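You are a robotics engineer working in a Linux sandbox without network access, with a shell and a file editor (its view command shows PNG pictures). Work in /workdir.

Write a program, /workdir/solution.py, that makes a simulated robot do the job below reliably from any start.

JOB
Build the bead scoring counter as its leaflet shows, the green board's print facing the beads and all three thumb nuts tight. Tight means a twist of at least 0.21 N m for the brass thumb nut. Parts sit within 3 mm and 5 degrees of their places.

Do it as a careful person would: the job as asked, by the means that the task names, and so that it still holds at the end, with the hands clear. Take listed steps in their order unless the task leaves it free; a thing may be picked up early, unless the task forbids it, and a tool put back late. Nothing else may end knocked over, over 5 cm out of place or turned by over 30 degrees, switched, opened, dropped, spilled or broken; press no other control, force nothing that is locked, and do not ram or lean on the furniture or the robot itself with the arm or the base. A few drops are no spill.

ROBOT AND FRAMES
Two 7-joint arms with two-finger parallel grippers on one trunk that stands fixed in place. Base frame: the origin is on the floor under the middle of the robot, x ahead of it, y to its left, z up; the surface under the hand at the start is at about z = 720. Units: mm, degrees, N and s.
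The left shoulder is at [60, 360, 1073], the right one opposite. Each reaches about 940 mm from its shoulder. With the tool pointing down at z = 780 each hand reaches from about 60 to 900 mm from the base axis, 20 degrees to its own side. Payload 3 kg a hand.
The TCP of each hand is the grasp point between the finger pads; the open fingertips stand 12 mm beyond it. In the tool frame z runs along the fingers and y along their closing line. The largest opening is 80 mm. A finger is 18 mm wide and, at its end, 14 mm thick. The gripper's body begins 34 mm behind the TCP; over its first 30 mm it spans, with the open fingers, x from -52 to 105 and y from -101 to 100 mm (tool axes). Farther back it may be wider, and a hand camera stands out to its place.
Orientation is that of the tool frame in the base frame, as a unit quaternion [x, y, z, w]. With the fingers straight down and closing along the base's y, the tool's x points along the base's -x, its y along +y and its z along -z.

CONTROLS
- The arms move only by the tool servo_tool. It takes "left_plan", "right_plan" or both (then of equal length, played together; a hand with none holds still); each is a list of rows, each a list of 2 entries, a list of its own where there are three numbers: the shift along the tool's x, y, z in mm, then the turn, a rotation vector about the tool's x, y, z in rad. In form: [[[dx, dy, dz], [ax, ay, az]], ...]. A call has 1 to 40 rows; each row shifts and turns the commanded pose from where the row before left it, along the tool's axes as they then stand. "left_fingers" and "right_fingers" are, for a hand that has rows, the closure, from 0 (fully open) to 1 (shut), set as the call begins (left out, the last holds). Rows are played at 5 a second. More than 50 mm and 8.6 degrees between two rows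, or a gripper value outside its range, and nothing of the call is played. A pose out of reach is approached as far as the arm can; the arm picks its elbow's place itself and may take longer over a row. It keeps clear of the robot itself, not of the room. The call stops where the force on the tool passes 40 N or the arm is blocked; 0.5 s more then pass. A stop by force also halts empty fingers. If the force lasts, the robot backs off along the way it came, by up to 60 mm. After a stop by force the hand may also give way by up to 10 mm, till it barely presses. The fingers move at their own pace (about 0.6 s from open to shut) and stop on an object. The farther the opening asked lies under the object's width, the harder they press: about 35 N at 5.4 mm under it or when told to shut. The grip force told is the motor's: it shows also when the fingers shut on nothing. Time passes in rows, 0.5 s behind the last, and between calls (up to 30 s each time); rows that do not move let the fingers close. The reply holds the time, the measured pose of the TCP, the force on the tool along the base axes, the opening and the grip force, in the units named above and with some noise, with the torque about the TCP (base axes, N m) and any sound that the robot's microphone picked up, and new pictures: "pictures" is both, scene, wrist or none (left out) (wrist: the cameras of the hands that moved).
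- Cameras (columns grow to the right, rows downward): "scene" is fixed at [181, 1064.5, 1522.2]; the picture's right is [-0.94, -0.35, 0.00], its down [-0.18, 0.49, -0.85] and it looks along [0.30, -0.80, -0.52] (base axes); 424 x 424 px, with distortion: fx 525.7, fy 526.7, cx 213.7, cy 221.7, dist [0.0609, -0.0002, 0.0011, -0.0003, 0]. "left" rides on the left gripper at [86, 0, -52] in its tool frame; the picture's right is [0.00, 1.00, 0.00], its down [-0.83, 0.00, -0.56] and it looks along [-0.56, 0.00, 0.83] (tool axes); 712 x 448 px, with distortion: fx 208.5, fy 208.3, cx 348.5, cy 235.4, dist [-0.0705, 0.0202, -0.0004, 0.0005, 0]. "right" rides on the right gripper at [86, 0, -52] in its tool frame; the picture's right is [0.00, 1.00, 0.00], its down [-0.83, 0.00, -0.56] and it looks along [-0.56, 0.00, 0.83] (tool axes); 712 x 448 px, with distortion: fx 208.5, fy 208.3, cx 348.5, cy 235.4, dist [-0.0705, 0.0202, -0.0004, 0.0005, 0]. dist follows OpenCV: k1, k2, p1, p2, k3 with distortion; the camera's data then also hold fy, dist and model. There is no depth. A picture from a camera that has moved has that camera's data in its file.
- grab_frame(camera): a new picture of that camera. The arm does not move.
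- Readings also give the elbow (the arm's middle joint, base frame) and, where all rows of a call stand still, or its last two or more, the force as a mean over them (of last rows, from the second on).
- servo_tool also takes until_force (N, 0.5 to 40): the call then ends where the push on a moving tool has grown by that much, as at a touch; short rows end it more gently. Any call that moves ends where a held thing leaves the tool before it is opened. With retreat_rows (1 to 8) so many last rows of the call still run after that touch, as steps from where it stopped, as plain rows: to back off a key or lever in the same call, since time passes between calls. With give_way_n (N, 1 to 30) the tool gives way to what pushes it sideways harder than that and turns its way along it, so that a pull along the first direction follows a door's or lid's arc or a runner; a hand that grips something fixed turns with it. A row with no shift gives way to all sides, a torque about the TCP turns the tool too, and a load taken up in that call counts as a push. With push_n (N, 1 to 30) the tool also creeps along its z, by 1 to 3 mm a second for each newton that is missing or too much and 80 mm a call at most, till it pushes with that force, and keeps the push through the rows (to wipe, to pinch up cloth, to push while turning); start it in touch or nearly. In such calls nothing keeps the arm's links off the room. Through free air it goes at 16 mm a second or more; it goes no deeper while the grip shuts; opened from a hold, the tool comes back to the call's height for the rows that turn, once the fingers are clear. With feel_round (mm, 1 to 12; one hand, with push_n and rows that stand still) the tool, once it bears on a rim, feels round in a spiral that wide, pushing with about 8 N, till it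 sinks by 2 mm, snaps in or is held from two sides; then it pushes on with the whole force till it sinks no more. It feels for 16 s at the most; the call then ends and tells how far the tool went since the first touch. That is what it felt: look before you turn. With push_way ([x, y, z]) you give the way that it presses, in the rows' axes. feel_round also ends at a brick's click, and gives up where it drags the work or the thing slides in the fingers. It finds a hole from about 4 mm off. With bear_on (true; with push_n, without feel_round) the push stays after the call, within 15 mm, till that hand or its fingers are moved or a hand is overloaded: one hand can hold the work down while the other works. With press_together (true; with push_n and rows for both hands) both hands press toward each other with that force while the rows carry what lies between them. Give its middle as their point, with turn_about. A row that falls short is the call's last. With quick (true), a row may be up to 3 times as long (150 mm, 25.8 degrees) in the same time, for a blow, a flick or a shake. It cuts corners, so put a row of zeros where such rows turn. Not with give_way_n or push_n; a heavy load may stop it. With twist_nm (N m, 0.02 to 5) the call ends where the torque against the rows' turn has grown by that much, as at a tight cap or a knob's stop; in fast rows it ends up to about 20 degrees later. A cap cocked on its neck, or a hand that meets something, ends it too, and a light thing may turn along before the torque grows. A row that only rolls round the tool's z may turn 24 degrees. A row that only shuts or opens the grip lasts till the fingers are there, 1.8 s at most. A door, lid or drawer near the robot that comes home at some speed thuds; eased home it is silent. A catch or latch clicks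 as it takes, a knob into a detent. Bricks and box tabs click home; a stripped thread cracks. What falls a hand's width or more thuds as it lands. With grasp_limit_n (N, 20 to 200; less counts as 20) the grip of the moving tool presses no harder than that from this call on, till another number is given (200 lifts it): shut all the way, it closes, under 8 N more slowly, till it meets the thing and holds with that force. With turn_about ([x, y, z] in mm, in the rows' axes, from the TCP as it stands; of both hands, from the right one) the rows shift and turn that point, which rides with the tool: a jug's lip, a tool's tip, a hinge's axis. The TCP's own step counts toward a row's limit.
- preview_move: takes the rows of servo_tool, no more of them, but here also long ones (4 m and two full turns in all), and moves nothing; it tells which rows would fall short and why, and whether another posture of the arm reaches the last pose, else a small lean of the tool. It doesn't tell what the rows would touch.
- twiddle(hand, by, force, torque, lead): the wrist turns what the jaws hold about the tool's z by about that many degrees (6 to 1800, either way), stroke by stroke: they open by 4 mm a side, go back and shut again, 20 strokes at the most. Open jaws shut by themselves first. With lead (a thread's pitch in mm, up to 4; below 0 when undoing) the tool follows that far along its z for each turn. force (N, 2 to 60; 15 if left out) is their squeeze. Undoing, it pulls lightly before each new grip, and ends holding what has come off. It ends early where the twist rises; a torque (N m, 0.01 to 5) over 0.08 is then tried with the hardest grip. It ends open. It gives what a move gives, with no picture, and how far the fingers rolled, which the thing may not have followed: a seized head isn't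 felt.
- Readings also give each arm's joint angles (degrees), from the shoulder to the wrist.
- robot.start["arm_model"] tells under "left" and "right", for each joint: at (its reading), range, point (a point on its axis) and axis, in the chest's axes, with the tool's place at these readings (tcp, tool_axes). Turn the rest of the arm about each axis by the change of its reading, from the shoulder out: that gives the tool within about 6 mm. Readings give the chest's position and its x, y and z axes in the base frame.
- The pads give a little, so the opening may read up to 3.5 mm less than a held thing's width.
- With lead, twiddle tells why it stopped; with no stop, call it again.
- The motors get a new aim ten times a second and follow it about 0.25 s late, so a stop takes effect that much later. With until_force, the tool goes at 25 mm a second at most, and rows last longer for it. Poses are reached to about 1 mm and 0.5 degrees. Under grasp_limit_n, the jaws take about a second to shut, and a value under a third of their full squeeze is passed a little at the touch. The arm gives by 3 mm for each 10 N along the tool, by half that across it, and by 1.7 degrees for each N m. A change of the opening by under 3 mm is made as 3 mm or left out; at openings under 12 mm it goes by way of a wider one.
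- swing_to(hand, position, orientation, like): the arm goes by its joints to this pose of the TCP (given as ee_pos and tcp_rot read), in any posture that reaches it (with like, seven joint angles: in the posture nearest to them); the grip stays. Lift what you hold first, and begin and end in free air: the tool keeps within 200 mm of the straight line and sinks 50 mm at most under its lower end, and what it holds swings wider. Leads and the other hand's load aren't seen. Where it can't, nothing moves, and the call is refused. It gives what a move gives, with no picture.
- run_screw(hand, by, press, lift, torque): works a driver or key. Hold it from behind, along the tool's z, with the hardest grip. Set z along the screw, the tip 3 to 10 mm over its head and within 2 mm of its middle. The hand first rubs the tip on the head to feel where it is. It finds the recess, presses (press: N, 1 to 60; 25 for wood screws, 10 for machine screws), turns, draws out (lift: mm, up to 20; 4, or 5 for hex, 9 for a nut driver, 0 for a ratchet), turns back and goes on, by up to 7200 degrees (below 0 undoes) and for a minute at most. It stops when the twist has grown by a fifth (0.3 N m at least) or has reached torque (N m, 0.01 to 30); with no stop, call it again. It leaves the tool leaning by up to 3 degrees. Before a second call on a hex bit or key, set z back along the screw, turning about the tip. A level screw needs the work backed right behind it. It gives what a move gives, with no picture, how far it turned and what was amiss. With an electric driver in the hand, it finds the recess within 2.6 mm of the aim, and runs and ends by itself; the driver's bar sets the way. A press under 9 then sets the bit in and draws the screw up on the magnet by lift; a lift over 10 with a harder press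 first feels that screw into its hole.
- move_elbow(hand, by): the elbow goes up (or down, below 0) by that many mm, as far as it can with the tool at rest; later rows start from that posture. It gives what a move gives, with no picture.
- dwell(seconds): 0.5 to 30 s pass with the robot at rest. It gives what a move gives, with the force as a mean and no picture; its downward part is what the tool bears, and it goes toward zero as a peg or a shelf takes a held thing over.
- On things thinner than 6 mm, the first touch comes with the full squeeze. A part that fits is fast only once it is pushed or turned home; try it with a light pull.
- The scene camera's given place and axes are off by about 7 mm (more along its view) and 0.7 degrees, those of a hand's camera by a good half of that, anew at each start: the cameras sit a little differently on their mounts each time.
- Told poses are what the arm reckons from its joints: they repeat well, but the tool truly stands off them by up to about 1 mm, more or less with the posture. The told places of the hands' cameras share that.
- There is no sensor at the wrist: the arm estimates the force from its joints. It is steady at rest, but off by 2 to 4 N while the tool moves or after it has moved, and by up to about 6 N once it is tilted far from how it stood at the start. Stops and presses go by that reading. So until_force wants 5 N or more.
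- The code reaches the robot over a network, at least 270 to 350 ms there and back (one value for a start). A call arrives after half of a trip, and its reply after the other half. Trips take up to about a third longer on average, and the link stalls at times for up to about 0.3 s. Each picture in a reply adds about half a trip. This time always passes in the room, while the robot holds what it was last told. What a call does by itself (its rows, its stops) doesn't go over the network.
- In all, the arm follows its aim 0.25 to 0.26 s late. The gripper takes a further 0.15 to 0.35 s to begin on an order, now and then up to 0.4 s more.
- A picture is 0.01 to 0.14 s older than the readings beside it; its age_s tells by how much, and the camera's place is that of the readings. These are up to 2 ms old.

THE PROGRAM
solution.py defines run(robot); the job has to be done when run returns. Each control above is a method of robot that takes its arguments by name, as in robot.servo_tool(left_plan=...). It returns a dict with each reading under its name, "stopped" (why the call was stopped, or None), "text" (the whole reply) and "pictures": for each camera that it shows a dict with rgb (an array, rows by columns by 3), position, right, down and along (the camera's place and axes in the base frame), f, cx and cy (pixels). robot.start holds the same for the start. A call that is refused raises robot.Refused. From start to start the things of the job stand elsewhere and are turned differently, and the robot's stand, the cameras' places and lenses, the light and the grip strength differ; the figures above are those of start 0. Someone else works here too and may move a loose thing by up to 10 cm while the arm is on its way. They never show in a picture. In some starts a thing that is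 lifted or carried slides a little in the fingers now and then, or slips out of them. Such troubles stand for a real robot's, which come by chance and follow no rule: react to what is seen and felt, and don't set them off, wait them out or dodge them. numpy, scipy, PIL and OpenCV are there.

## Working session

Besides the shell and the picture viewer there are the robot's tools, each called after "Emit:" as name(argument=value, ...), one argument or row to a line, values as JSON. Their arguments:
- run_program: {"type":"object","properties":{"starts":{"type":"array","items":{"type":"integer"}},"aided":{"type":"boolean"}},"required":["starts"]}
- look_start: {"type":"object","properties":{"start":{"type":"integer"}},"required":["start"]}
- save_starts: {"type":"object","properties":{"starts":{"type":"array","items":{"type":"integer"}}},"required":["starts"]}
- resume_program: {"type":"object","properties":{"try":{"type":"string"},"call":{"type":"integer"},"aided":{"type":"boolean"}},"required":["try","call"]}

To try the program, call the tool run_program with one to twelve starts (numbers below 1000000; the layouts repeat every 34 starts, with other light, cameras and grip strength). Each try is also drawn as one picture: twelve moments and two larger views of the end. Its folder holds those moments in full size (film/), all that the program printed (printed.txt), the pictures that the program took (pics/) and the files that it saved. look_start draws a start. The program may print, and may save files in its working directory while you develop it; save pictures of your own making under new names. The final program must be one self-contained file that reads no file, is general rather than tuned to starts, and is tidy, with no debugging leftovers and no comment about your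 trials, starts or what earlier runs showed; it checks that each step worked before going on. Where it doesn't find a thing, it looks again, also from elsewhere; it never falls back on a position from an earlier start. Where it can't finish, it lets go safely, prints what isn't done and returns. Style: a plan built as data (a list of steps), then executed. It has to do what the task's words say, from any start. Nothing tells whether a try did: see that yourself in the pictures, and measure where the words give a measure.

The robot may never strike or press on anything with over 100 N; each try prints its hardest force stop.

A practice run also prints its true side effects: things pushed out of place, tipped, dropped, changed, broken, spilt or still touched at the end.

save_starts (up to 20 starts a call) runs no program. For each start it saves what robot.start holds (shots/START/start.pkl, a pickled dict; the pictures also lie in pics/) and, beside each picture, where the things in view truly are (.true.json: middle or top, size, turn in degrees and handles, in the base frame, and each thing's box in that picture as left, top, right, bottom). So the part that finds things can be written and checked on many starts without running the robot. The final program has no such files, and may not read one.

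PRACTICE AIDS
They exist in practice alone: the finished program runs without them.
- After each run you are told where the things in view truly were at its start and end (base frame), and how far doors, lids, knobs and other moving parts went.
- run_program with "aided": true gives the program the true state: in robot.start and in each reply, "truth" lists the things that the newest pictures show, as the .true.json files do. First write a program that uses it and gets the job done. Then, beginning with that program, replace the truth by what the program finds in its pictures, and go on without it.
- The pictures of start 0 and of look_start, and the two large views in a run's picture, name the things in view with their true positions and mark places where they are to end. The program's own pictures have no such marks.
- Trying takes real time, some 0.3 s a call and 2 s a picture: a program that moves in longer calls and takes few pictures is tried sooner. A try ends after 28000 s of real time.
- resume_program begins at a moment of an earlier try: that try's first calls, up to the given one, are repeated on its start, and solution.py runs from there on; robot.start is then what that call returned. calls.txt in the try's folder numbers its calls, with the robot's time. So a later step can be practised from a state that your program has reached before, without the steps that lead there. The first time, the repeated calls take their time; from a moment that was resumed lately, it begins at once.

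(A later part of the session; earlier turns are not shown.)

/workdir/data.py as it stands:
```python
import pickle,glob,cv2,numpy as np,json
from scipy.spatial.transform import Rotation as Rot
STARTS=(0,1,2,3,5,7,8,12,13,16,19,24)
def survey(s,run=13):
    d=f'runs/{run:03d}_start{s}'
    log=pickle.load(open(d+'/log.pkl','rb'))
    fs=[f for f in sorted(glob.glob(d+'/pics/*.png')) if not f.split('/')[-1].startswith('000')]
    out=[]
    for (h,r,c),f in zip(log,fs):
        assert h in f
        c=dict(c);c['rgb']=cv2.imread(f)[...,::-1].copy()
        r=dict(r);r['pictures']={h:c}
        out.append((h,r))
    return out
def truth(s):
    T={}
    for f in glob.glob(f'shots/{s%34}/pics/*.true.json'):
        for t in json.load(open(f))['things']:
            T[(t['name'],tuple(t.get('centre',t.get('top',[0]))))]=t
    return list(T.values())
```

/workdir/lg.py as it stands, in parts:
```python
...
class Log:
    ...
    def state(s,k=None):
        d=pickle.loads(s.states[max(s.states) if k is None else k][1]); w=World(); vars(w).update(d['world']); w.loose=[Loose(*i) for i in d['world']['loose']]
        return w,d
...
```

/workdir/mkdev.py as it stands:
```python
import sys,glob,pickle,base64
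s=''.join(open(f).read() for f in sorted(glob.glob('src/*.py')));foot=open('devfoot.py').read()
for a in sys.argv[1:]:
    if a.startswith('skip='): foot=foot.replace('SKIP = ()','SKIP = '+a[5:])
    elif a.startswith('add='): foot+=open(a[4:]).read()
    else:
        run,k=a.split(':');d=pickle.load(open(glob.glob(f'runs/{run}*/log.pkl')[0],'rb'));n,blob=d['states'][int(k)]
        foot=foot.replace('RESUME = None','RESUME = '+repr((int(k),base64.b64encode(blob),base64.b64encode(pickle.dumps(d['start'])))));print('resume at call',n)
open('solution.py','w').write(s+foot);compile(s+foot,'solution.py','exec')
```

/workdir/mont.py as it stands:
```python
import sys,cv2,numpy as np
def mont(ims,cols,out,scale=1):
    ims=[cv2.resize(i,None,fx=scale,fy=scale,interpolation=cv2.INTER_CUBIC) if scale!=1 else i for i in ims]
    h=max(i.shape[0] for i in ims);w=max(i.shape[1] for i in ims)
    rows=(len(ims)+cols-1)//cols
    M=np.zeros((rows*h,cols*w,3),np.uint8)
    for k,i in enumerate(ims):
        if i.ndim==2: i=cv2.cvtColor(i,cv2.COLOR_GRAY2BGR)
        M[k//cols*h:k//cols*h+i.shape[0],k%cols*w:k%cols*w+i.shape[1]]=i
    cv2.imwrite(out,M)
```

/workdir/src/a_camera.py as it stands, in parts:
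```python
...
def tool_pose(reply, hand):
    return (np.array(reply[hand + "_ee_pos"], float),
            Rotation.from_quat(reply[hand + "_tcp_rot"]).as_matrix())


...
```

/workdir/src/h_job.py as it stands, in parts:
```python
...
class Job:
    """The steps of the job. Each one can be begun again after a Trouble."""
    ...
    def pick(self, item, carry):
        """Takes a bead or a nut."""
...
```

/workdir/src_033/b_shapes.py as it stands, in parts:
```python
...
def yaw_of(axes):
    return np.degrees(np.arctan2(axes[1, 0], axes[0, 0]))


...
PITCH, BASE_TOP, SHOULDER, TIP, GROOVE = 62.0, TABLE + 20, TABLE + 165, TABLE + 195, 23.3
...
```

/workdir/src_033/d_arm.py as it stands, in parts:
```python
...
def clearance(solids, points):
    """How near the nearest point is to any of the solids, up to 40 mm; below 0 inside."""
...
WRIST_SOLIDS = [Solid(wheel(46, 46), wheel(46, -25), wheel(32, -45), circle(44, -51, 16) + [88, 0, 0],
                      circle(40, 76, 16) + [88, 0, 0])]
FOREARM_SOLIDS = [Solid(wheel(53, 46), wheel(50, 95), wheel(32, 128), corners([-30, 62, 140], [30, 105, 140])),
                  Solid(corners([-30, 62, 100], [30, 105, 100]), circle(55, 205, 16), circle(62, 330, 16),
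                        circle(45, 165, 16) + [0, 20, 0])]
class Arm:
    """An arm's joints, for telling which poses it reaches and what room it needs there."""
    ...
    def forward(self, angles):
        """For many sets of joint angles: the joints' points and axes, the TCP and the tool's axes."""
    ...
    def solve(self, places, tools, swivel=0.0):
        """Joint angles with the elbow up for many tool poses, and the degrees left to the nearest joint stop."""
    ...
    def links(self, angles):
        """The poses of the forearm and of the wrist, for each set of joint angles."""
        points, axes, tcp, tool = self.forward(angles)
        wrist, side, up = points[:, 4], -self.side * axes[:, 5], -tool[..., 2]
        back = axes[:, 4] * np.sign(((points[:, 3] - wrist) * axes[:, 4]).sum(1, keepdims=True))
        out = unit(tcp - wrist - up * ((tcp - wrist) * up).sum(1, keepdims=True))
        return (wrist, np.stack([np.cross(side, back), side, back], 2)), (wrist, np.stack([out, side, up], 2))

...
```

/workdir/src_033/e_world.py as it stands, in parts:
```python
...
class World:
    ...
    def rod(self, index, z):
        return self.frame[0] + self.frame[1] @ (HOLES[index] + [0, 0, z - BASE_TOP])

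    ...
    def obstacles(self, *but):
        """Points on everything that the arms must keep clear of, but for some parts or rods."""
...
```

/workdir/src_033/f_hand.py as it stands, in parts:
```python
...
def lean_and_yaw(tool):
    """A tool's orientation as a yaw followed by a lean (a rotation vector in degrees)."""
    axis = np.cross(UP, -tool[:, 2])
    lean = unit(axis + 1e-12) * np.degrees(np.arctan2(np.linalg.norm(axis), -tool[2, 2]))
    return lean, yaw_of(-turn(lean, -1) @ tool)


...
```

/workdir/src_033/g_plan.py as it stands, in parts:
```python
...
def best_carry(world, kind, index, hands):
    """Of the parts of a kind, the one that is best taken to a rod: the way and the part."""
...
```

Emit:
run_program(
  starts=[1000,1001,1002,1003,1004,1005,1006,1007,1008,1009],
)

```text
start 1000: the program ran to its end; ended at 1226 s after 419 calls; force stops 0; side effects: none; picture: runs/033_start1000/film.png
truly, at the start (base frame, mm): white score bead middle [811.0, 367.0, 730.0], turned -41.0 degrees; white score bead middle [393.0, 267.0, 730.0], turned 94.0 degrees; white score bead middle [734.0, 10.0, 730.0], turned 9.0 degrees; white score bead middle [590.0, 374.0, 730.0], turned 21.0 degrees; black score bead middle [563.0, 234.0, 730.0], turned -142.0 degrees; yellow score bead middle [469.0, -253.0, 730.0], turned -73.0 degrees; yellow score bead middle [501.0, -150.0, 730.0], turned -53.0 degrees; yellow score bead middle [718.0, 170.0, 730.0], turned -126.0 degrees; yellow score bead middle [752.0, 290.0, 730.0], turned -41.0 degrees; black score bead middle [418.0, -47.0, 730.0], turned 78.0 degrees; red score bead middle [757.0, 98.0, 730.0], turned 156.0 degrees; red score bead middle [627.0, 256.0, 730.0], turned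 65.0 degrees; red score bead middle [402.0, -192.0, 730.0], turned -39.0 degrees; red score bead middle [514.0, 41.0, 730.0], turned 64.0 degrees; black score bead middle [453.0, 120.0, 730.0], turned 49.0 degrees; green back board middle [730.0, -120.0, 803.0], turned -80.0 degrees
truly, at the end (base frame, mm): white score bead middle [601.0, 123.0, 790.0], turned -167.0 degrees; white score bead middle [600.0, 124.0, 770.0], turned 94.0 degrees; white score bead middle [601.0, 124.0, 810.0], turned 18.0 degrees; white score bead middle [600.0, 124.0, 750.0], turned 17.0 degrees; black score bead middle [599.0, 0.0, 830.0], turned -144.0 degrees; yellow score bead middle [600.0, 61.0, 750.0], turned -124.0 degrees; yellow score bead middle [601.0, 61.0, 770.0], turned -85.0 degrees; yellow score bead middle [601.0, 62.0, 810.0], turned 63.0 degrees; yellow score bead middle [601.0, 62.0, 790.0], turned -39.0 degrees; black score bead middle [601.0, 123.0, 830.0], turned 77.0 degrees; red score bead middle [599.0, -1.0, 750.0], turned 126.0 degrees; red score bead middle [599.0, -1.0, 770.0], turned -1.0 degrees; red score bead middle [599.0, -1.0, 810.0], turned -39.0 degrees; red score bead middle [600.0, -1.0, 790.0], turned 88.0 degrees; black score bead middle [601.0, 61.0, 830.0], turned 48.0 degrees; green back board middle [624.0, 62.0, 804.0], turned -90.0 degrees
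yellow bead 1 on the middle rod: it has slipped out of the fingers
The counter is built.

start 1001: the program ran to its end; ended at 1371 s after 468 calls; force stops 0; side effects: none; picture: runs/033_start1001/film.png
truly, at the start (base frame, mm): white score bead middle [374.0, 133.0, 730.0], turned 52.0 degrees; white score bead middle [749.0, 191.0, 730.0], turned -68.0 degrees; white score bead middle [488.0, 172.0, 730.0], turned 70.0 degrees; white score bead middle [469.0, 92.0, 730.0], turned 166.0 degrees; black score bead middle [471.0, -35.0, 730.0], turned 32.0 degrees; yellow score bead middle [730.0, -27.0, 730.0], turned -83.0 degrees; yellow score bead middle [719.0, -100.0, 730.0], turned -4.0 degrees; yellow score bead middle [679.0, 65.0, 730.0], turned -136.0 degrees; yellow score bead middle [777.0, 272.0, 730.0], turned -63.0 degrees; black score bead middle [593.0, 111.0, 730.0], turned -133.0 degrees; red score bead middle [678.0, 128.0, 730.0], turned -108.0 degrees; red score bead middle [700.0, 268.0, 730.0], turned 17.0 degrees; red score bead middle [534.0, -319.0, 730.0], turned -86.0 degrees; red score bead middle [798.0, -75.0, 730.0], turned -20.0 degrees; black score bead middle [483.0, -131.0, 730.0], turned -29.0 degrees; green back board middle [739.0, -266.0, 803.0], turned -96.0 degrees
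truly, at the end (base frame, mm): white score bead middle [600.0, 24.0, 790.0], turned 53.0 degrees; white score bead middle [600.0, 24.0, 810.0], turned -67.0 degrees; white score bead middle [600.0, 24.0, 750.0], turned 70.0 degrees; white score bead middle [600.0, 24.0, 770.0], turned 166.0 degrees; black score bead middle [600.0, 24.0, 830.0], turned 42.0 degrees; yellow score bead middle [599.0, -38.0, 770.0], turned -153.0 degrees; yellow score bead middle [599.0, -38.0, 790.0], turned 165.0 degrees; yellow score bead middle [599.0, -38.0, 810.0], turned -126.0 degrees; yellow score bead middle [600.0, -39.0, 750.0], turned -63.0 degrees; black score bead middle [599.0, -100.0, 830.0], turned -14.0 degrees; red score bead middle [600.0, -100.0, 770.0], turned -42.0 degrees; red score bead middle [600.0, -101.0, 790.0], turned 9.0 degrees; red score bead middle [600.0, -101.0, 750.0], turned -80.0 degrees; red score bead middle [600.0, -100.0, 810.0], turned -59.0 degrees; black score bead middle [599.0, -38.0, 830.0], turned -29.0 degrees; green back board middle [623.0, -38.0, 804.0], turned -90.0 degrees
bar on the rods: it has slipped out of the fingers
The counter is built.

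start 1002: the program ran to its end; ended at 1378 s after 451 calls; force stops 0; side effects: none; picture: runs/033_start1002/film.png
truly, at the start (base frame, mm): white score bead middle [782.0, -109.0, 730.0], turned -81.0 degrees; white score bead middle [472.0, 209.0, 730.0], turned -77.0 degrees; white score bead middle [861.0, 43.0, 730.0], turned -176.0 degrees; white score bead middle [779.0, 72.0, 730.0], turned -36.0 degrees; black score bead middle [530.0, -8.0, 730.0], turned 150.0 degrees; yellow score bead middle [541.0, -297.0, 730.0], turned -12.0 degrees; yellow score bead middle [513.0, -175.0, 730.0], turned 147.0 degrees; yellow score bead middle [863.0, -42.0, 730.0], turned 28.0 degrees; yellow score bead middle [580.0, -74.0, 730.0], turned -64.0 degrees; black score bead middle [715.0, 110.0, 730.0], turned 71.0 degrees; red score bead middle [683.0, 186.0, 730.0], turned 56.0 degrees; red score bead middle [615.0, 263.0, 730.0], turned 107.0 degrees; red score bead middle [634.0, -193.0, 730.0], turned 173.0 degrees; red score bead middle [599.0, 51.0, 730.0], turned -3.0 degrees; black score bead middle [611.0, 162.0, 730.0], turned -5.0 degrees; green back board middle [846.0, -251.0, 803.0], turned -103.0 degrees
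truly, at the end (base frame, mm): white score bead middle [700.0, 24.0, 750.0], turned -81.0 degrees; white score bead middle [700.0, 24.0, 770.0], turned -77.0 degrees; white score bead middle [700.0, 24.0, 810.0], turned -176.0 degrees; white score bead middle [700.0, 24.0, 790.0], turned -168.0 degrees; black score bead middle [700.0, -38.0, 830.0], turned 148.0 degrees; yellow score bead middle [699.0, -38.0, 790.0], turned -12.0 degrees; yellow score bead middle [700.0, -38.0, 750.0], turned 148.0 degrees; yellow score bead middle [699.0, -38.0, 810.0], turned -82.0 degrees; yellow score bead middle [700.0, -38.0, 770.0], turned -64.0 degrees; black score bead middle [700.0, -100.0, 830.0], turned -154.0 degrees; red score bead middle [700.0, -99.0, 810.0], turned 55.0 degrees; red score bead middle [700.0, -99.0, 790.0], turned 106.0 degrees; red score bead middle [699.0, -100.0, 750.0], turned -157.0 degrees; red score bead middle [700.0, -99.0, 770.0], turned -4.0 degrees; black score bead middle [700.0, 25.0, 830.0], turned -5.0 degrees; green back board middle [723.0, -38.0, 804.0], turned -90.0 degrees
The counter is built.

start 1003: the program ran to its end; ended at 1857 s after 647 calls; force stops 0; side effects: none; picture: runs/033_start1003/film.png
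truly, at the start (base frame, mm): white score bead middle [716.0, 238.0, 730.0], turned -41.0 degrees; white score bead middle [357.0, 46.0, 730.0], turned -148.0 degrees; white score bead middle [783.0, 102.0, 730.0], turned 114.0 degrees; white score bead middle [628.0, 304.0, 730.0], turned -149.0 degrees; black score bead middle [621.0, 154.0, 730.0], turned 66.0 degrees; yellow score bead middle [576.0, -145.0, 730.0], turned 99.0 degrees; yellow score bead middle [413.0, -270.0, 730.0], turned 140.0 degrees; yellow score bead middle [487.0, 341.0, 730.0], turned 168.0 degrees; yellow score bead middle [804.0, 284.0, 730.0], turned 2.0 degrees; black score bead middle [329.0, 180.0, 730.0], turned -95.0 degrees; red score bead middle [770.0, -25.0, 730.0], turned -3.0 degrees; red score bead middle [689.0, 167.0, 730.0], turned 14.0 degrees; red score bead middle [514.0, -46.0, 730.0], turned -150.0 degrees; red score bead middle [701.0, 67.0, 730.0], turned 173.0 degrees; black score bead middle [485.0, 233.0, 730.0], turned 72.0 degrees; green back board middle [764.0, -197.0, 803.0], turned -101.0 degrees
truly, at the end (base frame, mm): white score bead middle [600.0, 74.0, 810.0], turned -28.0 degrees; white score bead middle [600.0, 74.0, 750.0], turned 111.0 degrees; white score bead middle [601.0, 74.0, 770.0], turned 153.0 degrees; white score bead middle [600.0, 73.0, 790.0], turned -152.0 degrees; black score bead middle [600.0, -50.0, 830.0], turned -175.0 degrees; yellow score bead middle [599.0, 12.0, 810.0], turned 60.0 degrees; yellow score bead middle [599.0, 12.0, 770.0], turned 98.0 degrees; yellow score bead middle [599.0, 12.0, 790.0], turned 171.0 degrees; yellow score bead middle [600.0, 11.0, 750.0], turned 32.0 degrees; black score bead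 middle [601.0, 74.0, 830.0], turned -97.0 degrees; red score bead middle [600.0, -50.0, 810.0], turned -3.0 degrees; red score bead middle [600.0, -49.0, 770.0], turned 41.0 degrees; red score bead middle [600.0, -50.0, 750.0], turned 171.0 degrees; red score bead middle [600.0, -49.0, 790.0], turned 10.0 degrees; black score bead middle [600.0, 12.0, 830.0], turned 67.0 degrees; green back board middle [621.0, 12.0, 804.0], turned -90.0 degrees
white bead 1 on the left rod: it has slipped out of the fingers
white bead 1 on the left rod: it has slipped out of the fingers
yellow bead 2 on the middle rod: it has turned in the fingers
yellow bead 2 on the middle rod: it has slipped out of the fingers
bar on the rods: it has slipped out of the fingers
bar on the rods: stopped in row 4 (right hand): the held thing left the tool; the commanded pose is now the measured one
bar on the rods: the bar has been moved
The counter is built.

start 1004: the program ran to its end; ended at 697 s after 226 calls; force stops 0; side effects: none; picture: runs/033_start1004/film.png
truly, at the start (base frame, mm): white score bead middle [613.0, 115.0, 730.0], turned -128.0 degrees; white score bead middle [483.0, 242.0, 730.0], turned 62.0 degrees; white score bead middle [842.0, 34.0, 730.0], turned -99.0 degrees; white score bead middle [735.0, -29.0, 730.0], turned -145.0 degrees; black score bead middle [728.0, -103.0, 730.0], turned 146.0 degrees; yellow score bead middle [774.0, 63.0, 730.0], turned -158.0 degrees; yellow score bead middle [629.0, -247.0, 730.0], turned -92.0 degrees; yellow score bead middle [655.0, 187.0, 730.0], turned -13.0 degrees; yellow score bead middle [744.0, 137.0, 730.0], turned -80.0 degrees; black score bead middle [467.0, -196.0, 730.0], turned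 -160.0 degrees; red score bead middle [849.0, 219.0, 730.0], turned 111.0 degrees; red score bead middle [745.0, 249.0, 730.0], turned -50.0 degrees; red score bead middle [446.0, 38.0, 730.0], turned 38.0 degrees; red score bead middle [523.0, 27.0, 730.0], turned -85.0 degrees; black score bead middle [811.0, 140.0, 730.0], turned -33.0 degrees; green back board middle [798.0, -267.0, 803.0], turned -90.0 degrees
truly, at the end (base frame, mm): white score bead middle [651.0, 23.0, 750.0], turned -148.0 degrees; white score bead middle [651.0, 23.0, 790.0], turned 59.0 degrees; white score bead middle [842.0, 34.0, 730.0], turned -99.0 degrees; white score bead middle [651.0, 23.0, 770.0], turned -129.0 degrees; black score bead middle [728.0, -103.0, 730.0], turned 146.0 degrees; yellow score bead middle [729.0, 14.0, 730.0], turned -160.0 degrees; yellow score bead middle [629.0, -247.0, 730.0], turned -92.0 degrees; yellow score bead middle [655.0, 187.0, 730.0], turned -13.0 degrees; yellow score bead middle [744.0, 137.0, 730.0], turned -80.0 degrees; black score bead middle [467.0, -196.0, 730.0], turned -160.0 degrees; red score bead middle [849.0, 219.0, 730.0], turned 111.0 degrees; red score bead middle [745.0, 249.0, 730.0], turned -50.0 degrees; red score bead middle [446.0, 38.0, 730.0], turned 38.0 degrees; red score bead middle [523.0, 27.0, 730.0], turned -85.0 degrees; black score bead middle [811.0, 140.0, 730.0], turned -33.0 degrees; green back board middle [798.0, -267.0, 803.0], turned -90.0 degrees
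bring awkward parts into the open: it is not there
bring awkward parts into the open: stopped in row 12 (right hand): the arm was blocked (forearm on something outside); the commanded pose is now the measured one
white bead 4 on the left rod: stopped in row 8 (left hand): the arm was blocked (forearm on something outside); the commanded pose is now the measured one
white bead 4 on the left rod: stopped in row 7 (left hand): the arm was blocked (forearm on something outside); the commanded pose is now the measured one
white bead 4 on the left rod: stopped in row 7 (left hand): the arm was blocked; the commanded pose is now the measured one
white bead 4 on the left rod: stopped in row 7 (left hand): the arm was blocked (forearm on something outside); the commanded pose is now the measured one
white bead 4 on the left rod: stopped in row 6 (left hand): the arm was blocked; the commanded pose is now the measured one
white bead 4 on the left rod: stopped in row 9 (left hand): the arm was blocked (forearm on something outside); the commanded pose is now the measured one
white bead 4 on the left rod: stopped in row 8 (left hand): the arm was blocked (forearm on something outside); the commanded pose is now the measured one
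white bead 4 on the left rod: stopped in row 7 (left hand): the arm was blocked (forearm on something outside); the commanded pose is now the measured one
Not done: white bead 4 on the left rod; yellow bead 1 on the middle rod; yellow bead 2 on the middle rod; yellow bead 3 on the middle rod; yellow bead 4 on the middle rod; red bead 1 on the right rod; red bead 2 on the right rod; red bead 3 on the right rod; red bead 4 on the right rod; black bead on the left rod; black bead on the middle rod; black bead on the right rod; bring awkward nuts into the open; board in the groove; bring nuts from behind the stand into the open; bar on the rods; nut tight on the left rod; nut tight on the middle rod; nut tight on the right rod; board upright; hands clear

start 1005: the program ran to its end; ended at 1547 s after 513 calls; force stops 0; side effects: none; picture: runs/033_start1005/film.png
truly, at the start (base frame, mm): white score bead middle [519.0, -123.0, 730.0], turned 77.0 degrees; white score bead middle [542.0, 73.0, 730.0], turned 19.0 degrees; white score bead middle [723.0, 46.0, 730.0], turned 38.0 degrees; white score bead middle [448.0, 40.0, 730.0], turned 37.0 degrees; black score bead middle [539.0, 151.0, 730.0], turned 171.0 degrees; yellow score bead middle [341.0, -292.0, 730.0], turned 8.0 degrees; yellow score bead middle [835.0, -102.0, 730.0], turned -48.0 degrees; yellow score bead middle [864.0, 86.0, 730.0], turned -63.0 degrees; yellow score bead middle [585.0, -1.0, 730.0], turned 51.0 degrees; black score bead middle [427.0, -110.0, 730.0], turned -154.0 degrees; red score bead middle [735.0, -30.0, 730.0], turned 117.0 degrees; red score bead middle [663.0, 148.0, 730.0], turned -57.0 degrees; red score bead middle [544.0, -241.0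, 730.0], turned -175.0 degrees; red score bead middle [811.0, -33.0, 730.0], turned -6.0 degrees; black score bead middle [509.0, -43.0, 730.0], turned 167.0 degrees; green back board middle [796.0, -355.0, 803.0], turned -73.0 degrees
truly, at the end (base frame, mm): white score bead middle [651.0, -76.0, 770.0], turned 74.0 degrees; white score bead middle [651.0, -76.0, 750.0], turned 19.0 degrees; white score bead middle [651.0, -76.0, 810.0], turned 19.0 degrees; white score bead middle [651.0, -76.0, 790.0], turned 64.0 degrees; black score bead middle [650.0, -139.0, 830.0], turned 170.0 degrees; yellow score bead middle [650.0, -138.0, 810.0], turned -135.0 degrees; yellow score bead middle [650.0, -139.0, 770.0], turned -31.0 degrees; yellow score bead middle [650.0, -138.0, 790.0], turned -83.0 degrees; yellow score bead middle [651.0, -138.0, 750.0], turned 112.0 degrees; black score bead middle [651.0, -76.0, 830.0], turned -153.0 degrees; red score bead middle [650.0, -200.0, 810.0], turned 111.0 degrees; red score bead middle [650.0, -200.0, 770.0], turned -57.0 degrees; red score bead middle [650.0, -200.0, 750.0], turned 175.0 degrees; red score bead middle [650.0, -200.0, 790.0], turned -16.0 degrees; black score bead middle [650.0, -201.0, 830.0], turned 167.0 degrees; green back board middle [673.0, -138.0, 804.0], turned -90.0 degrees
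white bead 4 on the left rod: it is not there
nut tight on the right rod: it has slipped out of the fingers
The counter is built.

start 1006: the program ran to its end; ended at 1158 s after 387 calls; force stops 0; side effects: none; picture: runs/033_start1006/film.png
truly, at the start (base frame, mm): white score bead middle [415.0, 318.0, 730.0], turned -118.0 degrees; white score bead middle [811.0, 144.0, 730.0], turned -115.0 degrees; white score bead middle [548.0, 194.0, 730.0], turned 126.0 degrees; white score bead middle [448.0, 161.0, 730.0], turned -11.0 degrees; black score bead middle [464.0, 77.0, 730.0], turned -103.0 degrees; yellow score bead middle [460.0, -107.0, 730.0], turned -53.0 degrees; yellow score bead middle [531.0, -25.0, 730.0], turned -88.0 degrees; yellow score bead middle [818.0, 212.0, 730.0], turned 120.0 degrees; yellow score bead middle [736.0, 305.0, 730.0], turned -173.0 degrees; black score bead middle [712.0, 231.0, 730.0], turned -98.0 degrees; red score bead middle [797.0, 298.0, 730.0], turned -158.0 degrees; red score bead middle [521.0, 269.0, 730.0], turned 145.0 degrees; red score bead middle [550.0, 48.0, 730.0], turned 67.0 degrees; red score bead middle [893.0, 347.0, 730.0], turned -100.0 degrees; black score bead middle [603.0, 364.0, 730.0], turned 98.0 degrees; green back board middle [770.0, -166.0, 803.0], turned -88.0 degrees
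truly, at the end (base frame, mm): white score bead middle [650.0, 124.0, 790.0], turned -118.0 degrees; white score bead middle [651.0, 124.0, 810.0], turned -114.0 degrees; white score bead middle [651.0, 123.0, 770.0], turned 76.0 degrees; white score bead middle [651.0, 124.0, 750.0], turned -11.0 degrees; black score bead middle [650.0, 124.0, 830.0], turned -103.0 degrees; yellow score bead middle [649.0, 62.0, 770.0], turned -71.0 degrees; yellow score bead middle [649.0, 61.0, 790.0], turned -115.0 degrees; yellow score bead middle [650.0, 61.0, 810.0], turned 119.0 degrees; yellow score bead middle [650.0, 62.0, 750.0], turned 159.0 degrees; black score bead middle [650.0, -1.0, 830.0], turned -10.0 degrees; red score bead middle [649.0, -1.0, 750.0], turned -157.0 degrees; red score bead middle [650.0, 0.0, 770.0], turned 146.0 degrees; red score bead middle [650.0, 0.0, 790.0], turned 80.0 degrees; red score bead middle [650.0, 0.0, 810.0], turned -36.0 degrees; black score bead middle [649.0, 61.0, 830.0], turned 105.0 degrees; green back board middle [673.0, 61.0, 804.0], turned -90.0 degrees
The counter is built.

start 1007: the program ran to its end; ended at 1370 s after 450 calls; force stops 0; side effects: none; picture: runs/033_start1007/film.png
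truly, at the start (base frame, mm): white score bead middle [764.0, -28.0, 730.0], turned -114.0 degrees; white score bead middle [409.0, 155.0, 730.0], turned 115.0 degrees; white score bead middle [761.0, 146.0, 730.0], turned -167.0 degrees; white score bead middle [686.0, -32.0, 730.0], turned 42.0 degrees; black score bead middle [720.0, 46.0, 730.0], turned 99.0 degrees; yellow score bead middle [457.0, -376.0, 730.0], turned -158.0 degrees; yellow score bead middle [462.0, -116.0, 730.0], turned -110.0 degrees; yellow score bead middle [549.0, 51.0, 730.0], turned -72.0 degrees; yellow score bead middle [850.0, 142.0, 730.0], turned -152.0 degrees; black score bead middle [377.0, -170.0, 730.0], turned -125.0 degrees; red score bead middle [721.0, -145.0, 730.0], turned -85.0 degrees; red score bead middle [475.0, 136.0, 730.0], turned -65.0 degrees; red score bead middle [518.0, -11.0, 730.0], turned 60.0 degrees; red score bead middle [427.0, -7.0, 730.0], turned 36.0 degrees; black score bead middle [590.0, 195.0, 730.0], turned -172.0 degrees; green back board middle [766.0, -278.0, 803.0], turned -105.0 degrees
truly, at the end (base frame, mm): white score bead middle [600.0, -25.0, 750.0], turned -65.0 degrees; white score bead middle [600.0, -26.0, 770.0], turned 114.0 degrees; white score bead middle [600.0, -25.0, 790.0], turned -157.0 degrees; white score bead middle [600.0, -25.0, 810.0], turned 45.0 degrees; black score bead middle [600.0, -150.0, 830.0], turned 49.0 degrees; yellow score bead middle [600.0, -87.0, 770.0], turned -120.0 degrees; yellow score bead middle [600.0, -88.0, 750.0], turned -142.0 degrees; yellow score bead middle [600.0, -88.0, 790.0], turned 28.0 degrees; yellow score bead middle [601.0, -88.0, 810.0], turned -92.0 degrees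; black score bead middle [600.0, -25.0, 830.0], turned -124.0 degrees; red score bead middle [600.0, -150.0, 810.0], turned 146.0 degrees; red score bead middle [600.0, -150.0, 750.0], turned -65.0 degrees; red score bead middle [600.0, -149.0, 790.0], turned 110.0 degrees; red score bead middle [600.0, -149.0, 770.0], turned 35.0 degrees; black score bead middle [601.0, -88.0, 830.0], turned 171.0 degrees; green back board middle [623.0, -88.0, 804.0], turned -90.0 degrees
white bead 4 on the left rod: it is not there
black bead on the middle rod: it has slipped out of the fingers
The counter is built.

start 1008: the program ran to its end; ended at 1643 s after 560 calls; force stops 0; side effects: none; picture: runs/033_start1008/film.png
truly, at the start (base frame, mm): white score bead middle [785.0, 243.0, 730.0], turned -84.0 degrees; white score bead middle [514.0, 304.0, 730.0], turned 26.0 degrees; white score bead middle [777.0, 321.0, 730.0], turned -51.0 degrees; white score bead middle [828.0, 31.0, 730.0], turned -180.0 degrees; black score bead middle [709.0, 204.0, 730.0], turned -84.0 degrees; yellow score bead middle [557.0, -141.0, 730.0], turned -123.0 degrees; yellow score bead middle [544.0, -237.0, 730.0], turned 24.0 degrees; yellow score bead middle [600.0, 315.0, 730.0], turned -71.0 degrees; yellow score bead middle [550.0, 188.0, 730.0], turned -174.0 degrees; black score bead middle [825.0, 85.0, 730.0], turned 101.0 degrees; red score bead middle [695.0, 286.0, 730.0], turned -46.0 degrees; red score bead middle [444.0, 216.0, 730.0], turned -64.0 degrees; red score bead middle [640.0, 184.0, 730.0], turned 161.0 degrees; red score bead middle [717.0, 113.0, 730.0], turned -163.0 degrees; black score bead middle [544.0, -19.0, 730.0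], turned 141.0 degrees; green back board middle [809.0, -196.0, 803.0], turned -80.0 degrees
truly, at the end (base frame, mm): white score bead middle [651.0, 74.0, 790.0], turned -83.0 degrees; white score bead middle [651.0, 74.0, 770.0], turned 19.0 degrees; white score bead middle [651.0, 74.0, 810.0], turned -49.0 degrees; white score bead middle [651.0, 73.0, 750.0], turned -109.0 degrees; black score bead middle [651.0, 74.0, 830.0], turned -85.0 degrees; yellow score bead middle [650.0, 12.0, 810.0], turned -140.0 degrees; yellow score bead middle [650.0, 12.0, 790.0], turned 14.0 degrees; yellow score bead middle [650.0, 11.0, 770.0], turned -70.0 degrees; yellow score bead middle [650.0, 11.0, 750.0], turned -174.0 degrees; black score bead middle [650.0, -51.0, 830.0], turned 151.0 degrees; red score bead middle [650.0, -51.0, 810.0], turned -45.0 degrees; red score bead middle [649.0, -51.0, 790.0], turned -34.0 degrees; red score bead middle [650.0, -50.0, 750.0], turned -100.0 degrees; red score bead middle [650.0, -50.0, 770.0], turned 48.0 degrees; black score bead middle [650.0, 11.0, 830.0], turned 153.0 degrees; green back board middle [673.0, 11.0, 804.0], turned -90.0 degrees
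bring awkward parts into the open: the hand has met something
yellow bead 3 on the middle rod: it is not there
The counter is built.

start 1009: the program ran to its end; ended at 1157 s after 385 calls; force stops 0; side effects: none; picture: runs/033_start1009/film.png
truly, at the start (base frame, mm): white score bead middle [680.0, -49.0, 730.0], turned 36.0 degrees; white score bead middle [491.0, 145.0, 730.0], turned -85.0 degrees; white score bead middle [680.0, 310.0, 730.0], turned -162.0 degrees; white score bead middle [750.0, 24.0, 730.0], turned 28.0 degrees; black score bead middle [723.0, 82.0, 730.0], turned 8.0 degrees; yellow score bead middle [420.0, 81.0, 730.0], turned 154.0 degrees; yellow score bead middle [431.0, -141.0, 730.0], turned -3.0 degrees; yellow score bead middle [577.0, 213.0, 730.0], turned -149.0 degrees; yellow score bead middle [744.0, 310.0, 730.0], turned 15.0 degrees; black score bead middle [819.0, 313.0, 730.0], turned -129.0 degrees; red score bead middle [769.0, 142.0, 730.0], turned 131.0 degrees; red score bead middle [399.0, 319.0, 730.0], turned 179.0 degrees; red score bead middle [449.0, -203.0, 730.0], turned -49.0 degrees; red score bead middle [428.0, 156.0, 730.0], turned 107.0 degrees; black score bead middle [376.0, 263.0, 730.0], turned -110.0 degrees; green back board middle [739.0, -219.0, 803.0], turned -92.0 degrees
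truly, at the end (base frame, mm): white score bead middle [600.0, 74.0, 790.0], turned -153.0 degrees; white score bead middle [601.0, 74.0, 750.0], turned -65.0 degrees; white score bead middle [600.0, 74.0, 770.0], turned -164.0 degrees; white score bead middle [600.0, 74.0, 810.0], turned 69.0 degrees; black score bead middle [600.0, -50.0, 830.0], turned -70.0 degrees; yellow score bead middle [600.0, 12.0, 770.0], turned 127.0 degrees; yellow score bead middle [600.0, 12.0, 810.0], turned 58.0 degrees; yellow score bead middle [600.0, 11.0, 750.0], turned -149.0 degrees; yellow score bead middle [600.0, 12.0, 790.0], turned 14.0 degrees; black score bead middle [600.0, 74.0, 830.0], turned -169.0 degrees; red score bead middle [600.0, -51.0, 770.0], turned 102.0 degrees; red score bead middle [600.0, -50.0, 790.0], turned -162.0 degrees; red score bead middle [600.0, -50.0, 810.0], turned -51.0 degrees; red score bead middle [600.0, -50.0, 750.0], turned 107.0 degrees; black score bead middle [600.0, 12.0, 830.0], turned -110.0 degrees; green back board middle [623.0, 12.0, 804.0], turned -90.0 degrees
The counter is built.
```

View /workdir/runs/033_start1004/film.png

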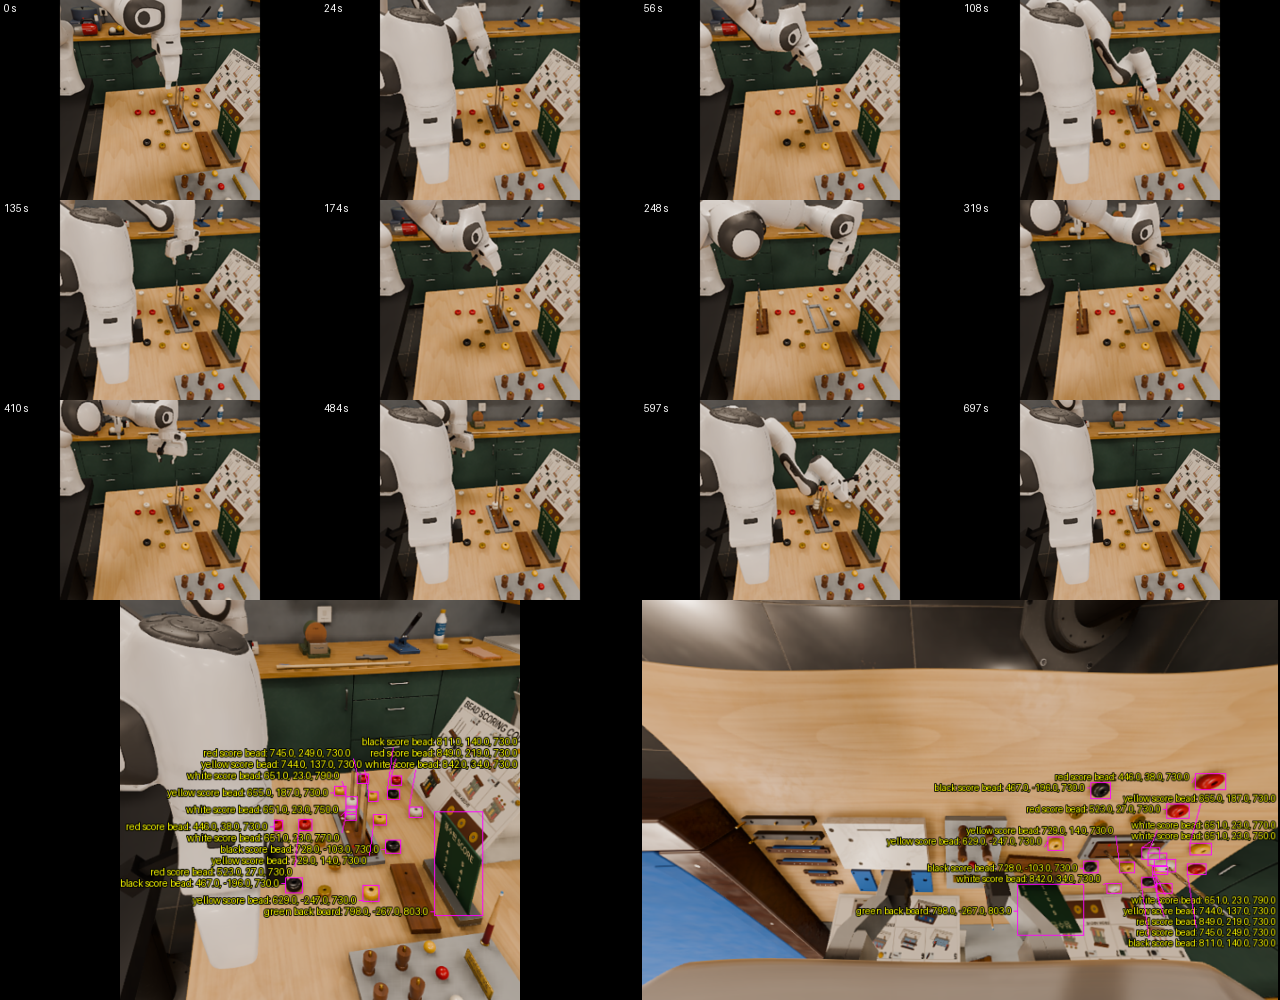

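```bash
cd /workdir && ls runs/033_start1004 runs/033_start1004/pics | head -30; sed -n '14,40p' runs/033_start1004/calls.txt | cut -c1-250; grep -n -i block runs/033_start1004/calls.txt | cut -c1-250; ls -d runs/*start18 runs/*start52 runs/*start86 2>/dev/null
```

```text
runs/033_start1004:
calls.txt
film
film.png
pics
printed.txt
solution.py

runs/033_start1004/pics:
000_left.json
000_left.png
000_right.json
000_right.png
000_scene.json
000_scene.png
002_left.json
002_left.png
003_left.json
003_left.png
005_left.json
005_left.png
006_left.json
006_left.png
008_left.json
008_left.png
009_left.json
009_left.png
011_left.json
011_left.png
015_right.json
14 48.4 s servo_tool
15 51.9 s servo_tool
16 56.4 s servo_tool
17 59.1 s servo_tool
18 93.0 s servo_tool
19 94.6 s swing_to
20 101.2 s servo_tool
21 103.3 s swing_to
22 106.0 s servo_tool
23 107.7 s servo_tool
24 108.7 s servo_tool
25 110.7 s servo_tool
26 113.3 s servo_tool
27 114.8 s servo_tool
28 115.8 s servo_tool
29 116.8 s servo_tool
30 117.8 s servo_tool
31 124.3 s servo_tool
32 127.2 s servo_tool
33 130.5 s servo_tool
34 135.3 s servo_tool
35 138.8 s servo_tool
36 143.3 s servo_tool
37 146.0 s servo_tool
38 149.9 s servo_tool
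39 151.9 s swing_to
40 154.9 s servo_tool
runs/026_start52
```

```bash
cd /workdir && python mkdev.py "skip=tuple(range(6,25))"
```

```text
(no output)
```

Emit:
run_program(
  starts=[1004],
)

```text
start 1004: the program ran to its end; ended at 531 s after 180 calls; force stops 0; side effects: none; picture: runs/034_start1004/film.png
truly, at the start (base frame, mm): white score bead middle [613.0, 115.0, 730.0], turned -128.0 degrees; white score bead middle [483.0, 242.0, 730.0], turned 62.0 degrees; white score bead middle [842.0, 34.0, 730.0], turned -99.0 degrees; white score bead middle [735.0, -29.0, 730.0], turned -145.0 degrees; black score bead middle [728.0, -103.0, 730.0], turned 146.0 degrees; yellow score bead middle [774.0, 63.0, 730.0], turned -158.0 degrees; yellow score bead middle [629.0, -247.0, 730.0], turned -92.0 degrees; yellow score bead middle [655.0, 187.0, 730.0], turned -13.0 degrees; yellow score bead middle [744.0, 137.0, 730.0], turned -80.0 degrees; black score bead middle [467.0, -196.0, 730.0], turned -160.0 degrees; red score bead middle [849.0, 219.0, 730.0], turned 111.0 degrees; red score bead middle [745.0, 249.0, 730.0], turned -50.0 degrees; red score bead middle [446.0, 38.0, 730.0], turned 38.0 degrees; red score bead middle [523.0, 27.0, 730.0], turned -85.0 degrees; black score bead middle [811.0, 140.0, 730.0], turned -33.0 degrees; green back board middle [798.0, -267.0, 803.0], turned -90.0 degrees
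truly, at the end (base frame, mm): white score bead middle [651.0, 23.0, 750.0], turned -147.0 degrees; white score bead middle [651.0, 23.0, 770.0], turned 59.0 degrees; white score bead middle [842.0, 34.0, 730.0], turned -99.0 degrees; white score bead middle [651.0, 23.0, 790.0], turned 27.0 degrees; black score bead middle [728.0, -103.0, 730.0], turned 146.0 degrees; yellow score bead middle [485.0, -263.0, 730.0], turned -44.0 degrees; yellow score bead middle [629.0, -247.0, 730.0], turned -92.0 degrees; yellow score bead middle [655.0, 187.0, 730.0], turned -13.0 degrees; yellow score bead middle [744.0, 137.0, 730.0], turned -80.0 degrees; black score bead middle [467.0, -196.0, 730.0], turned -160.0 degrees; red score bead middle [849.0, 219.0, 730.0], turned 111.0 degrees; red score bead middle [745.0, 249.0, 730.0], turned -50.0 degrees; red score bead middle [446.0, 38.0, 730.0], turned 38.0 degrees; red score bead middle [523.0, 27.0, 730.0], turned -85.0 degrees; black score bead middle [811.0, 140.0, 730.0], turned -33.0 degrees; green back board middle [798.0, -267.0, 803.0], turned -90.0 degrees
bring awkward parts into the open: it has slipped out of the fingers
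white bead 4 on the left rod: stopped in row 8 (left hand): the arm was blocked (forearm on something outside); the commanded pose is now the measured one
white bead 4 on the left rod: stopped in row 9 (left hand): the arm was blocked (forearm on something outside); the commanded pose is now the measured one
white bead 4 on the left rod: stopped in row 7 (left hand): the arm was blocked (forearm on something outside); the commanded pose is now the measured one
white bead 4 on the left rod: stopped in row 6 (left hand): the arm was blocked; the commanded pose is now the measured one
white bead 4 on the left rod: stopped in row 8 (left hand): the arm was blocked (forearm on something outside); the commanded pose is now the measured one
white bead 4 on the left rod: stopped in row 9 (left hand): the arm was blocked (forearm on something outside); the commanded pose is now the measured one
white bead 4 on the left rod: stopped in row 8 (left hand): the arm was blocked (forearm on something outside); the commanded pose is now the measured one
white bead 4 on the left rod: stopped in row 6 (left hand): the arm was blocked; the commanded pose is now the measured one
Not done: white bead 4 on the left rod; yellow bead 1 on the middle rod; yellow bead 2 on the middle rod; yellow bead 3 on the middle rod; yellow bead 4 on the middle rod; red bead 1 on the right rod; red bead 2 on the right rod; red bead 3 on the right rod; red bead 4 on the right rod; black bead on the left rod; black bead on the middle rod; black bead on the right rod; bring awkward nuts into the open; board in the groove; bring nuts from behind the stand into the open; bar on the rods; nut tight on the left rod; nut tight on the middle rod; nut tight on the right rod; board upright; hands clear
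calls 180 t 530.8 heard [(25, 'thud')]
```

```bash
cd /workdir && cat dev.py | head -20; cat > t73.py <<'EOF'
from lg import *
L=Log('034_start1004');w,d=L.state(5)
ns=[n for n,e in L.log.items() if e['step']==5]
arm=Arm(L.start,'left')
print('base',w.base[0],yaw_of(w.base[1]),'leaflet',w.leaflet[0],'chest',L.start['chest position'])
for n in ns[:18]:
    r=L.log[n]['reply'];a=np.array(r['left_joint angles'])
    fo,wr=arm.links(a[None]);obs=w.obstacles()
    loc=(obs-fo[0][0])@fo[1][0]
    cl=[clearance([s],loc) for s in FOREARM_SOLIDS]
    tips=(np.array([w.rod(k,TIP) for k in range(3)])-fo[0][0])@fo[1][0]
    print(n,L.log[n]['stack'][-3:],r['left_ee_pos'],np.round(lean_and_yaw(tool_pose(r,'left')[1])[0]),round(lean_and_yaw(tool_pose(r,'left')[1])[1]),a,np.round(cl,1),round(clearance(WRIST_SOLIDS,(obs-wr[0][0])@wr[1][0]),1),r['left_force'],(r['stopped'] or '')[:20])
    if r['stopped']: print('   tips',tips.round().tolist(),'fk err',arm.forward(a[None])[2][0]-r['left_ee_pos'])
job=Job(types.SimpleNamespace(start=L.start));job.world=w
c,it=best_carry(w,'white',0,job.hands);print(c.hand.name,c.pick[0],lean_and_yaw(c.pick[1]),c.room,c.hand.arm.solve(c.pick[0][None],c.pick[1][None]))
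EOF
python t73.py
```

```text
import glob
for f in sorted(glob.glob('src/*.py')): exec(compile(open(f).read(),f,'exec'))
from data import *
from mont import mont
import sys,time
np.set_printoptions(precision=2,suppress=True,linewidth=170)
M=pickle.load(open('mounts.pkl','rb'))
def views(s): return [View(r,h,M[s,h]) for h,r in survey(s)]
def tonepic(t): return np.clip(128+t[::-1,::-1]*[80,250,200],0,255).astype(np.uint8)[...,::-1].copy()
def draw(v,uvs,c,half=50,sc=6,txt=''):
    c=np.round(c).astype(int);im=cv2.getRectSubPix(v.rgb.astype(np.uint8),(2*half+1,2*half+1),(float(c[0]),float(c[1])))
    im=cv2.resize((255*(im/255.)**.7).astype(np.uint8)[...,::-1],None,fx=sc,fy=sc,interpolation=cv2.INTER_CUBIC)
    for uv,col in zip(uvs,((0,255,0),(255,0,255),(255,255,0),(0,0,255))):
        for p in uv.reshape(-1,2): cv2.circle(im,tuple(np.round(((p-c+half+.5)*sc-.5)).astype(int).tolist()),1,col,-1)
    im=im[::-1,::-1].copy();cv2.putText(im,txt,(3,14),0,.45,(255,0,0),1);return im
base [649.47 -38.36 740.  ] 0.006240210792575952 leaflet [893.47  17.64 722.  ] chest [0.0, -0.1, 1073.1]
89 ['park', 'move', 'play'] [380.1, 519.8, 1019.8] [-0.  0.  0.] 0 [-27.3 -30.3   0.8 156.5   0.4  53.9 -26.6] [40. 40.] 40.0 [-1.5, -0.7, 1.9] 
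90 ['use', 'park', 'lift_elbow'] [380.1, 520.0, 1019.8] [0. 0. 0.] 0 [-27.3 -30.3   0.8 156.5   0.3  53.9 -26.6] [40. 40.] 40.0 [-0.7, -1.4, 2.4] 
91 ['view', 'move', 'play'] [842.0, 33.3, 984.9] [-16. -42.   0.] 160 [  15.8   46.     6.9   80.5  -24.3    9.3 -159.2] [40. 40.] 40.0 [-1.4, -0.7, -1.1] 
92 ['fetch', 'pick', 'lift_elbow'] [842.1, 32.9, 985.2] [-15. -42.   0.] 160 [  22.9   45.6   -0.9   81.4   -6.9    8.1 -171.2] [40. 40.] 40.0 [-2.5, -1.4, -1.7] 
93 ['view', 'move', 'play'] [842.5, 32.5, 791.5] [-15. -42.   0.] 160 [  23.8   68.9   -3.4   69.6  -10.6   -3.5 -165.4] [-7. 40.] 35.4 [-3.8, 1.2, 0.1] 
94 ['descend', 'move', 'play'] [837.0, 34.3, 777.8] [-16. -43.   0.] 160 [  24.4   70.1   -4.7   70.2  -11.3   -6.3 -163.5] [ 1.6 40. ] 33.9 [-3.0, -1.1, 0.3] stopped in row 8 (le
   tips [[-86.0, 78.0, 21.0], [-118.0, 130.0, 9.0], [-150.0, 182.0, -3.0]] fk err [0.29 0.17 0.65]
95 ['withdraw', 'move', 'play'] [837.0, 34.3, 777.8] [-16. -43.   0.] 160 [  24.4   70.2   -4.7   70.2  -11.3   -6.3 -163.6] [ 1.9 40. ] 33.7 [-3.0, -1.3, 0.4] 
96 ['withdraw', 'move', 'play'] [837.0, 34.2, 777.8] [-16. -43.   0.] 160 [  24.4   70.1   -4.7   70.2  -11.3   -6.3 -163.6] [ 1.6 40. ] 33.9 [-2.9, -1.3, 0.1] 
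97 ['withdraw', 'move', 'play'] [836.9, 33.7, 807.8] [-16. -43.   0.] 160 [  24.2   65.6   -4.3   73.9  -12.4   -5.5 -163.1] [ 2.4 40. ] 37.0 [-3.5, 0.1, 0.9] 
98 ['withdraw', 'move', 'play'] [837.1, 34.8, 986.6] [-16. -43.   0.] 160 [  21.1   44.5    0.8   83.5  -13.     6.2 -166.3] [40. 40.] 40.0 [-3.7, -0.7, 0.3] 
99 ['withdraw', 'move', 'play'] [837.1, 34.9, 985.4] [-16. -43.   0.] 160 [  21.1   44.6    0.8   83.5  -13.     6.1 -166.3] [40. 40.] 40.0 [-2.9, -0.8, 0.1] 
100 ['withdraw', 'move', 'play'] [837.1, 34.9, 985.4] [-16. -43.   0.] 160 [  21.1   44.6    0.8   83.5  -13.     6.1 -166.3] [40. 40.] 40.0 [-3.0, -0.9, 0.2] 
101 ['withdraw', 'move', 'play'] [837.1, 34.9, 985.4] [-16. -43.   0.] 160 [  21.1   44.6    0.8   83.5  -13.     6.1 -166.3] [40. 40.] 40.0 [-2.9, -0.8, 0.2] 
102 ['withdraw', 'move', 'play'] [837.1, 34.9, 985.4] [-16. -43.   0.] 160 [  21.1   44.6    0.8   83.5  -13.     6.1 -166.3] [40. 40.] 40.0 [-3.1, -0.7, 0.1] 
103 ['view', 'move', 'play'] [841.7, 33.7, 985.7] [-16. -42.   0.] 160 [  20.7   45.4    1.4   81.6  -13.     8.2 -166.8] [40. 40.] 40.0 [-3.3, -0.2, -0.7] 
104 ['view', 'move', 'play'] [841.6, 33.7, 791.7] [-16. -42.   0.] 160 [  23.    68.7   -3.3   69.7  -16.3   -3.6 -160.4] [ 0.9 40. ] 38.0 [-3.0, 0.2, 0.6] 
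105 ['descend', 'move', 'play'] [842.3, 42.1, 774.3] [-16. -43.   0.] 160 [  22.6   71.2   -4.    68.5  -17.3   -5.9 -159.1] [ 9.8 40. ] 40.0 [-3.0, -1.2, -0.3] stopped in row 9 (le
   tips [[-97.0, 84.0, 27.0], [-133.0, 134.0, 15.0], [-169.0, 183.0, 3.0]] fk err [-0.77 -0.5  -0.92]
106 ['withdraw', 'move', 'play'] [842.2, 42.1, 774.3] [-16. -43.   0.] 160 [  22.6   71.2   -4.    68.4  -17.3   -5.8 -159.1] [ 9.8 40. ] 40.0 [-3.0, -1.9, -0.5] 
left [842.37  32.6  736.85] (array([-15.39, -42.29,   0.  ]), np.float64(159.99999999995686)) 8.24264068711932 (array([[  18.75,   78.79,    0.03,   57.28,  -38.79,   -1.36, -142.08]]), array([20.21]))
```

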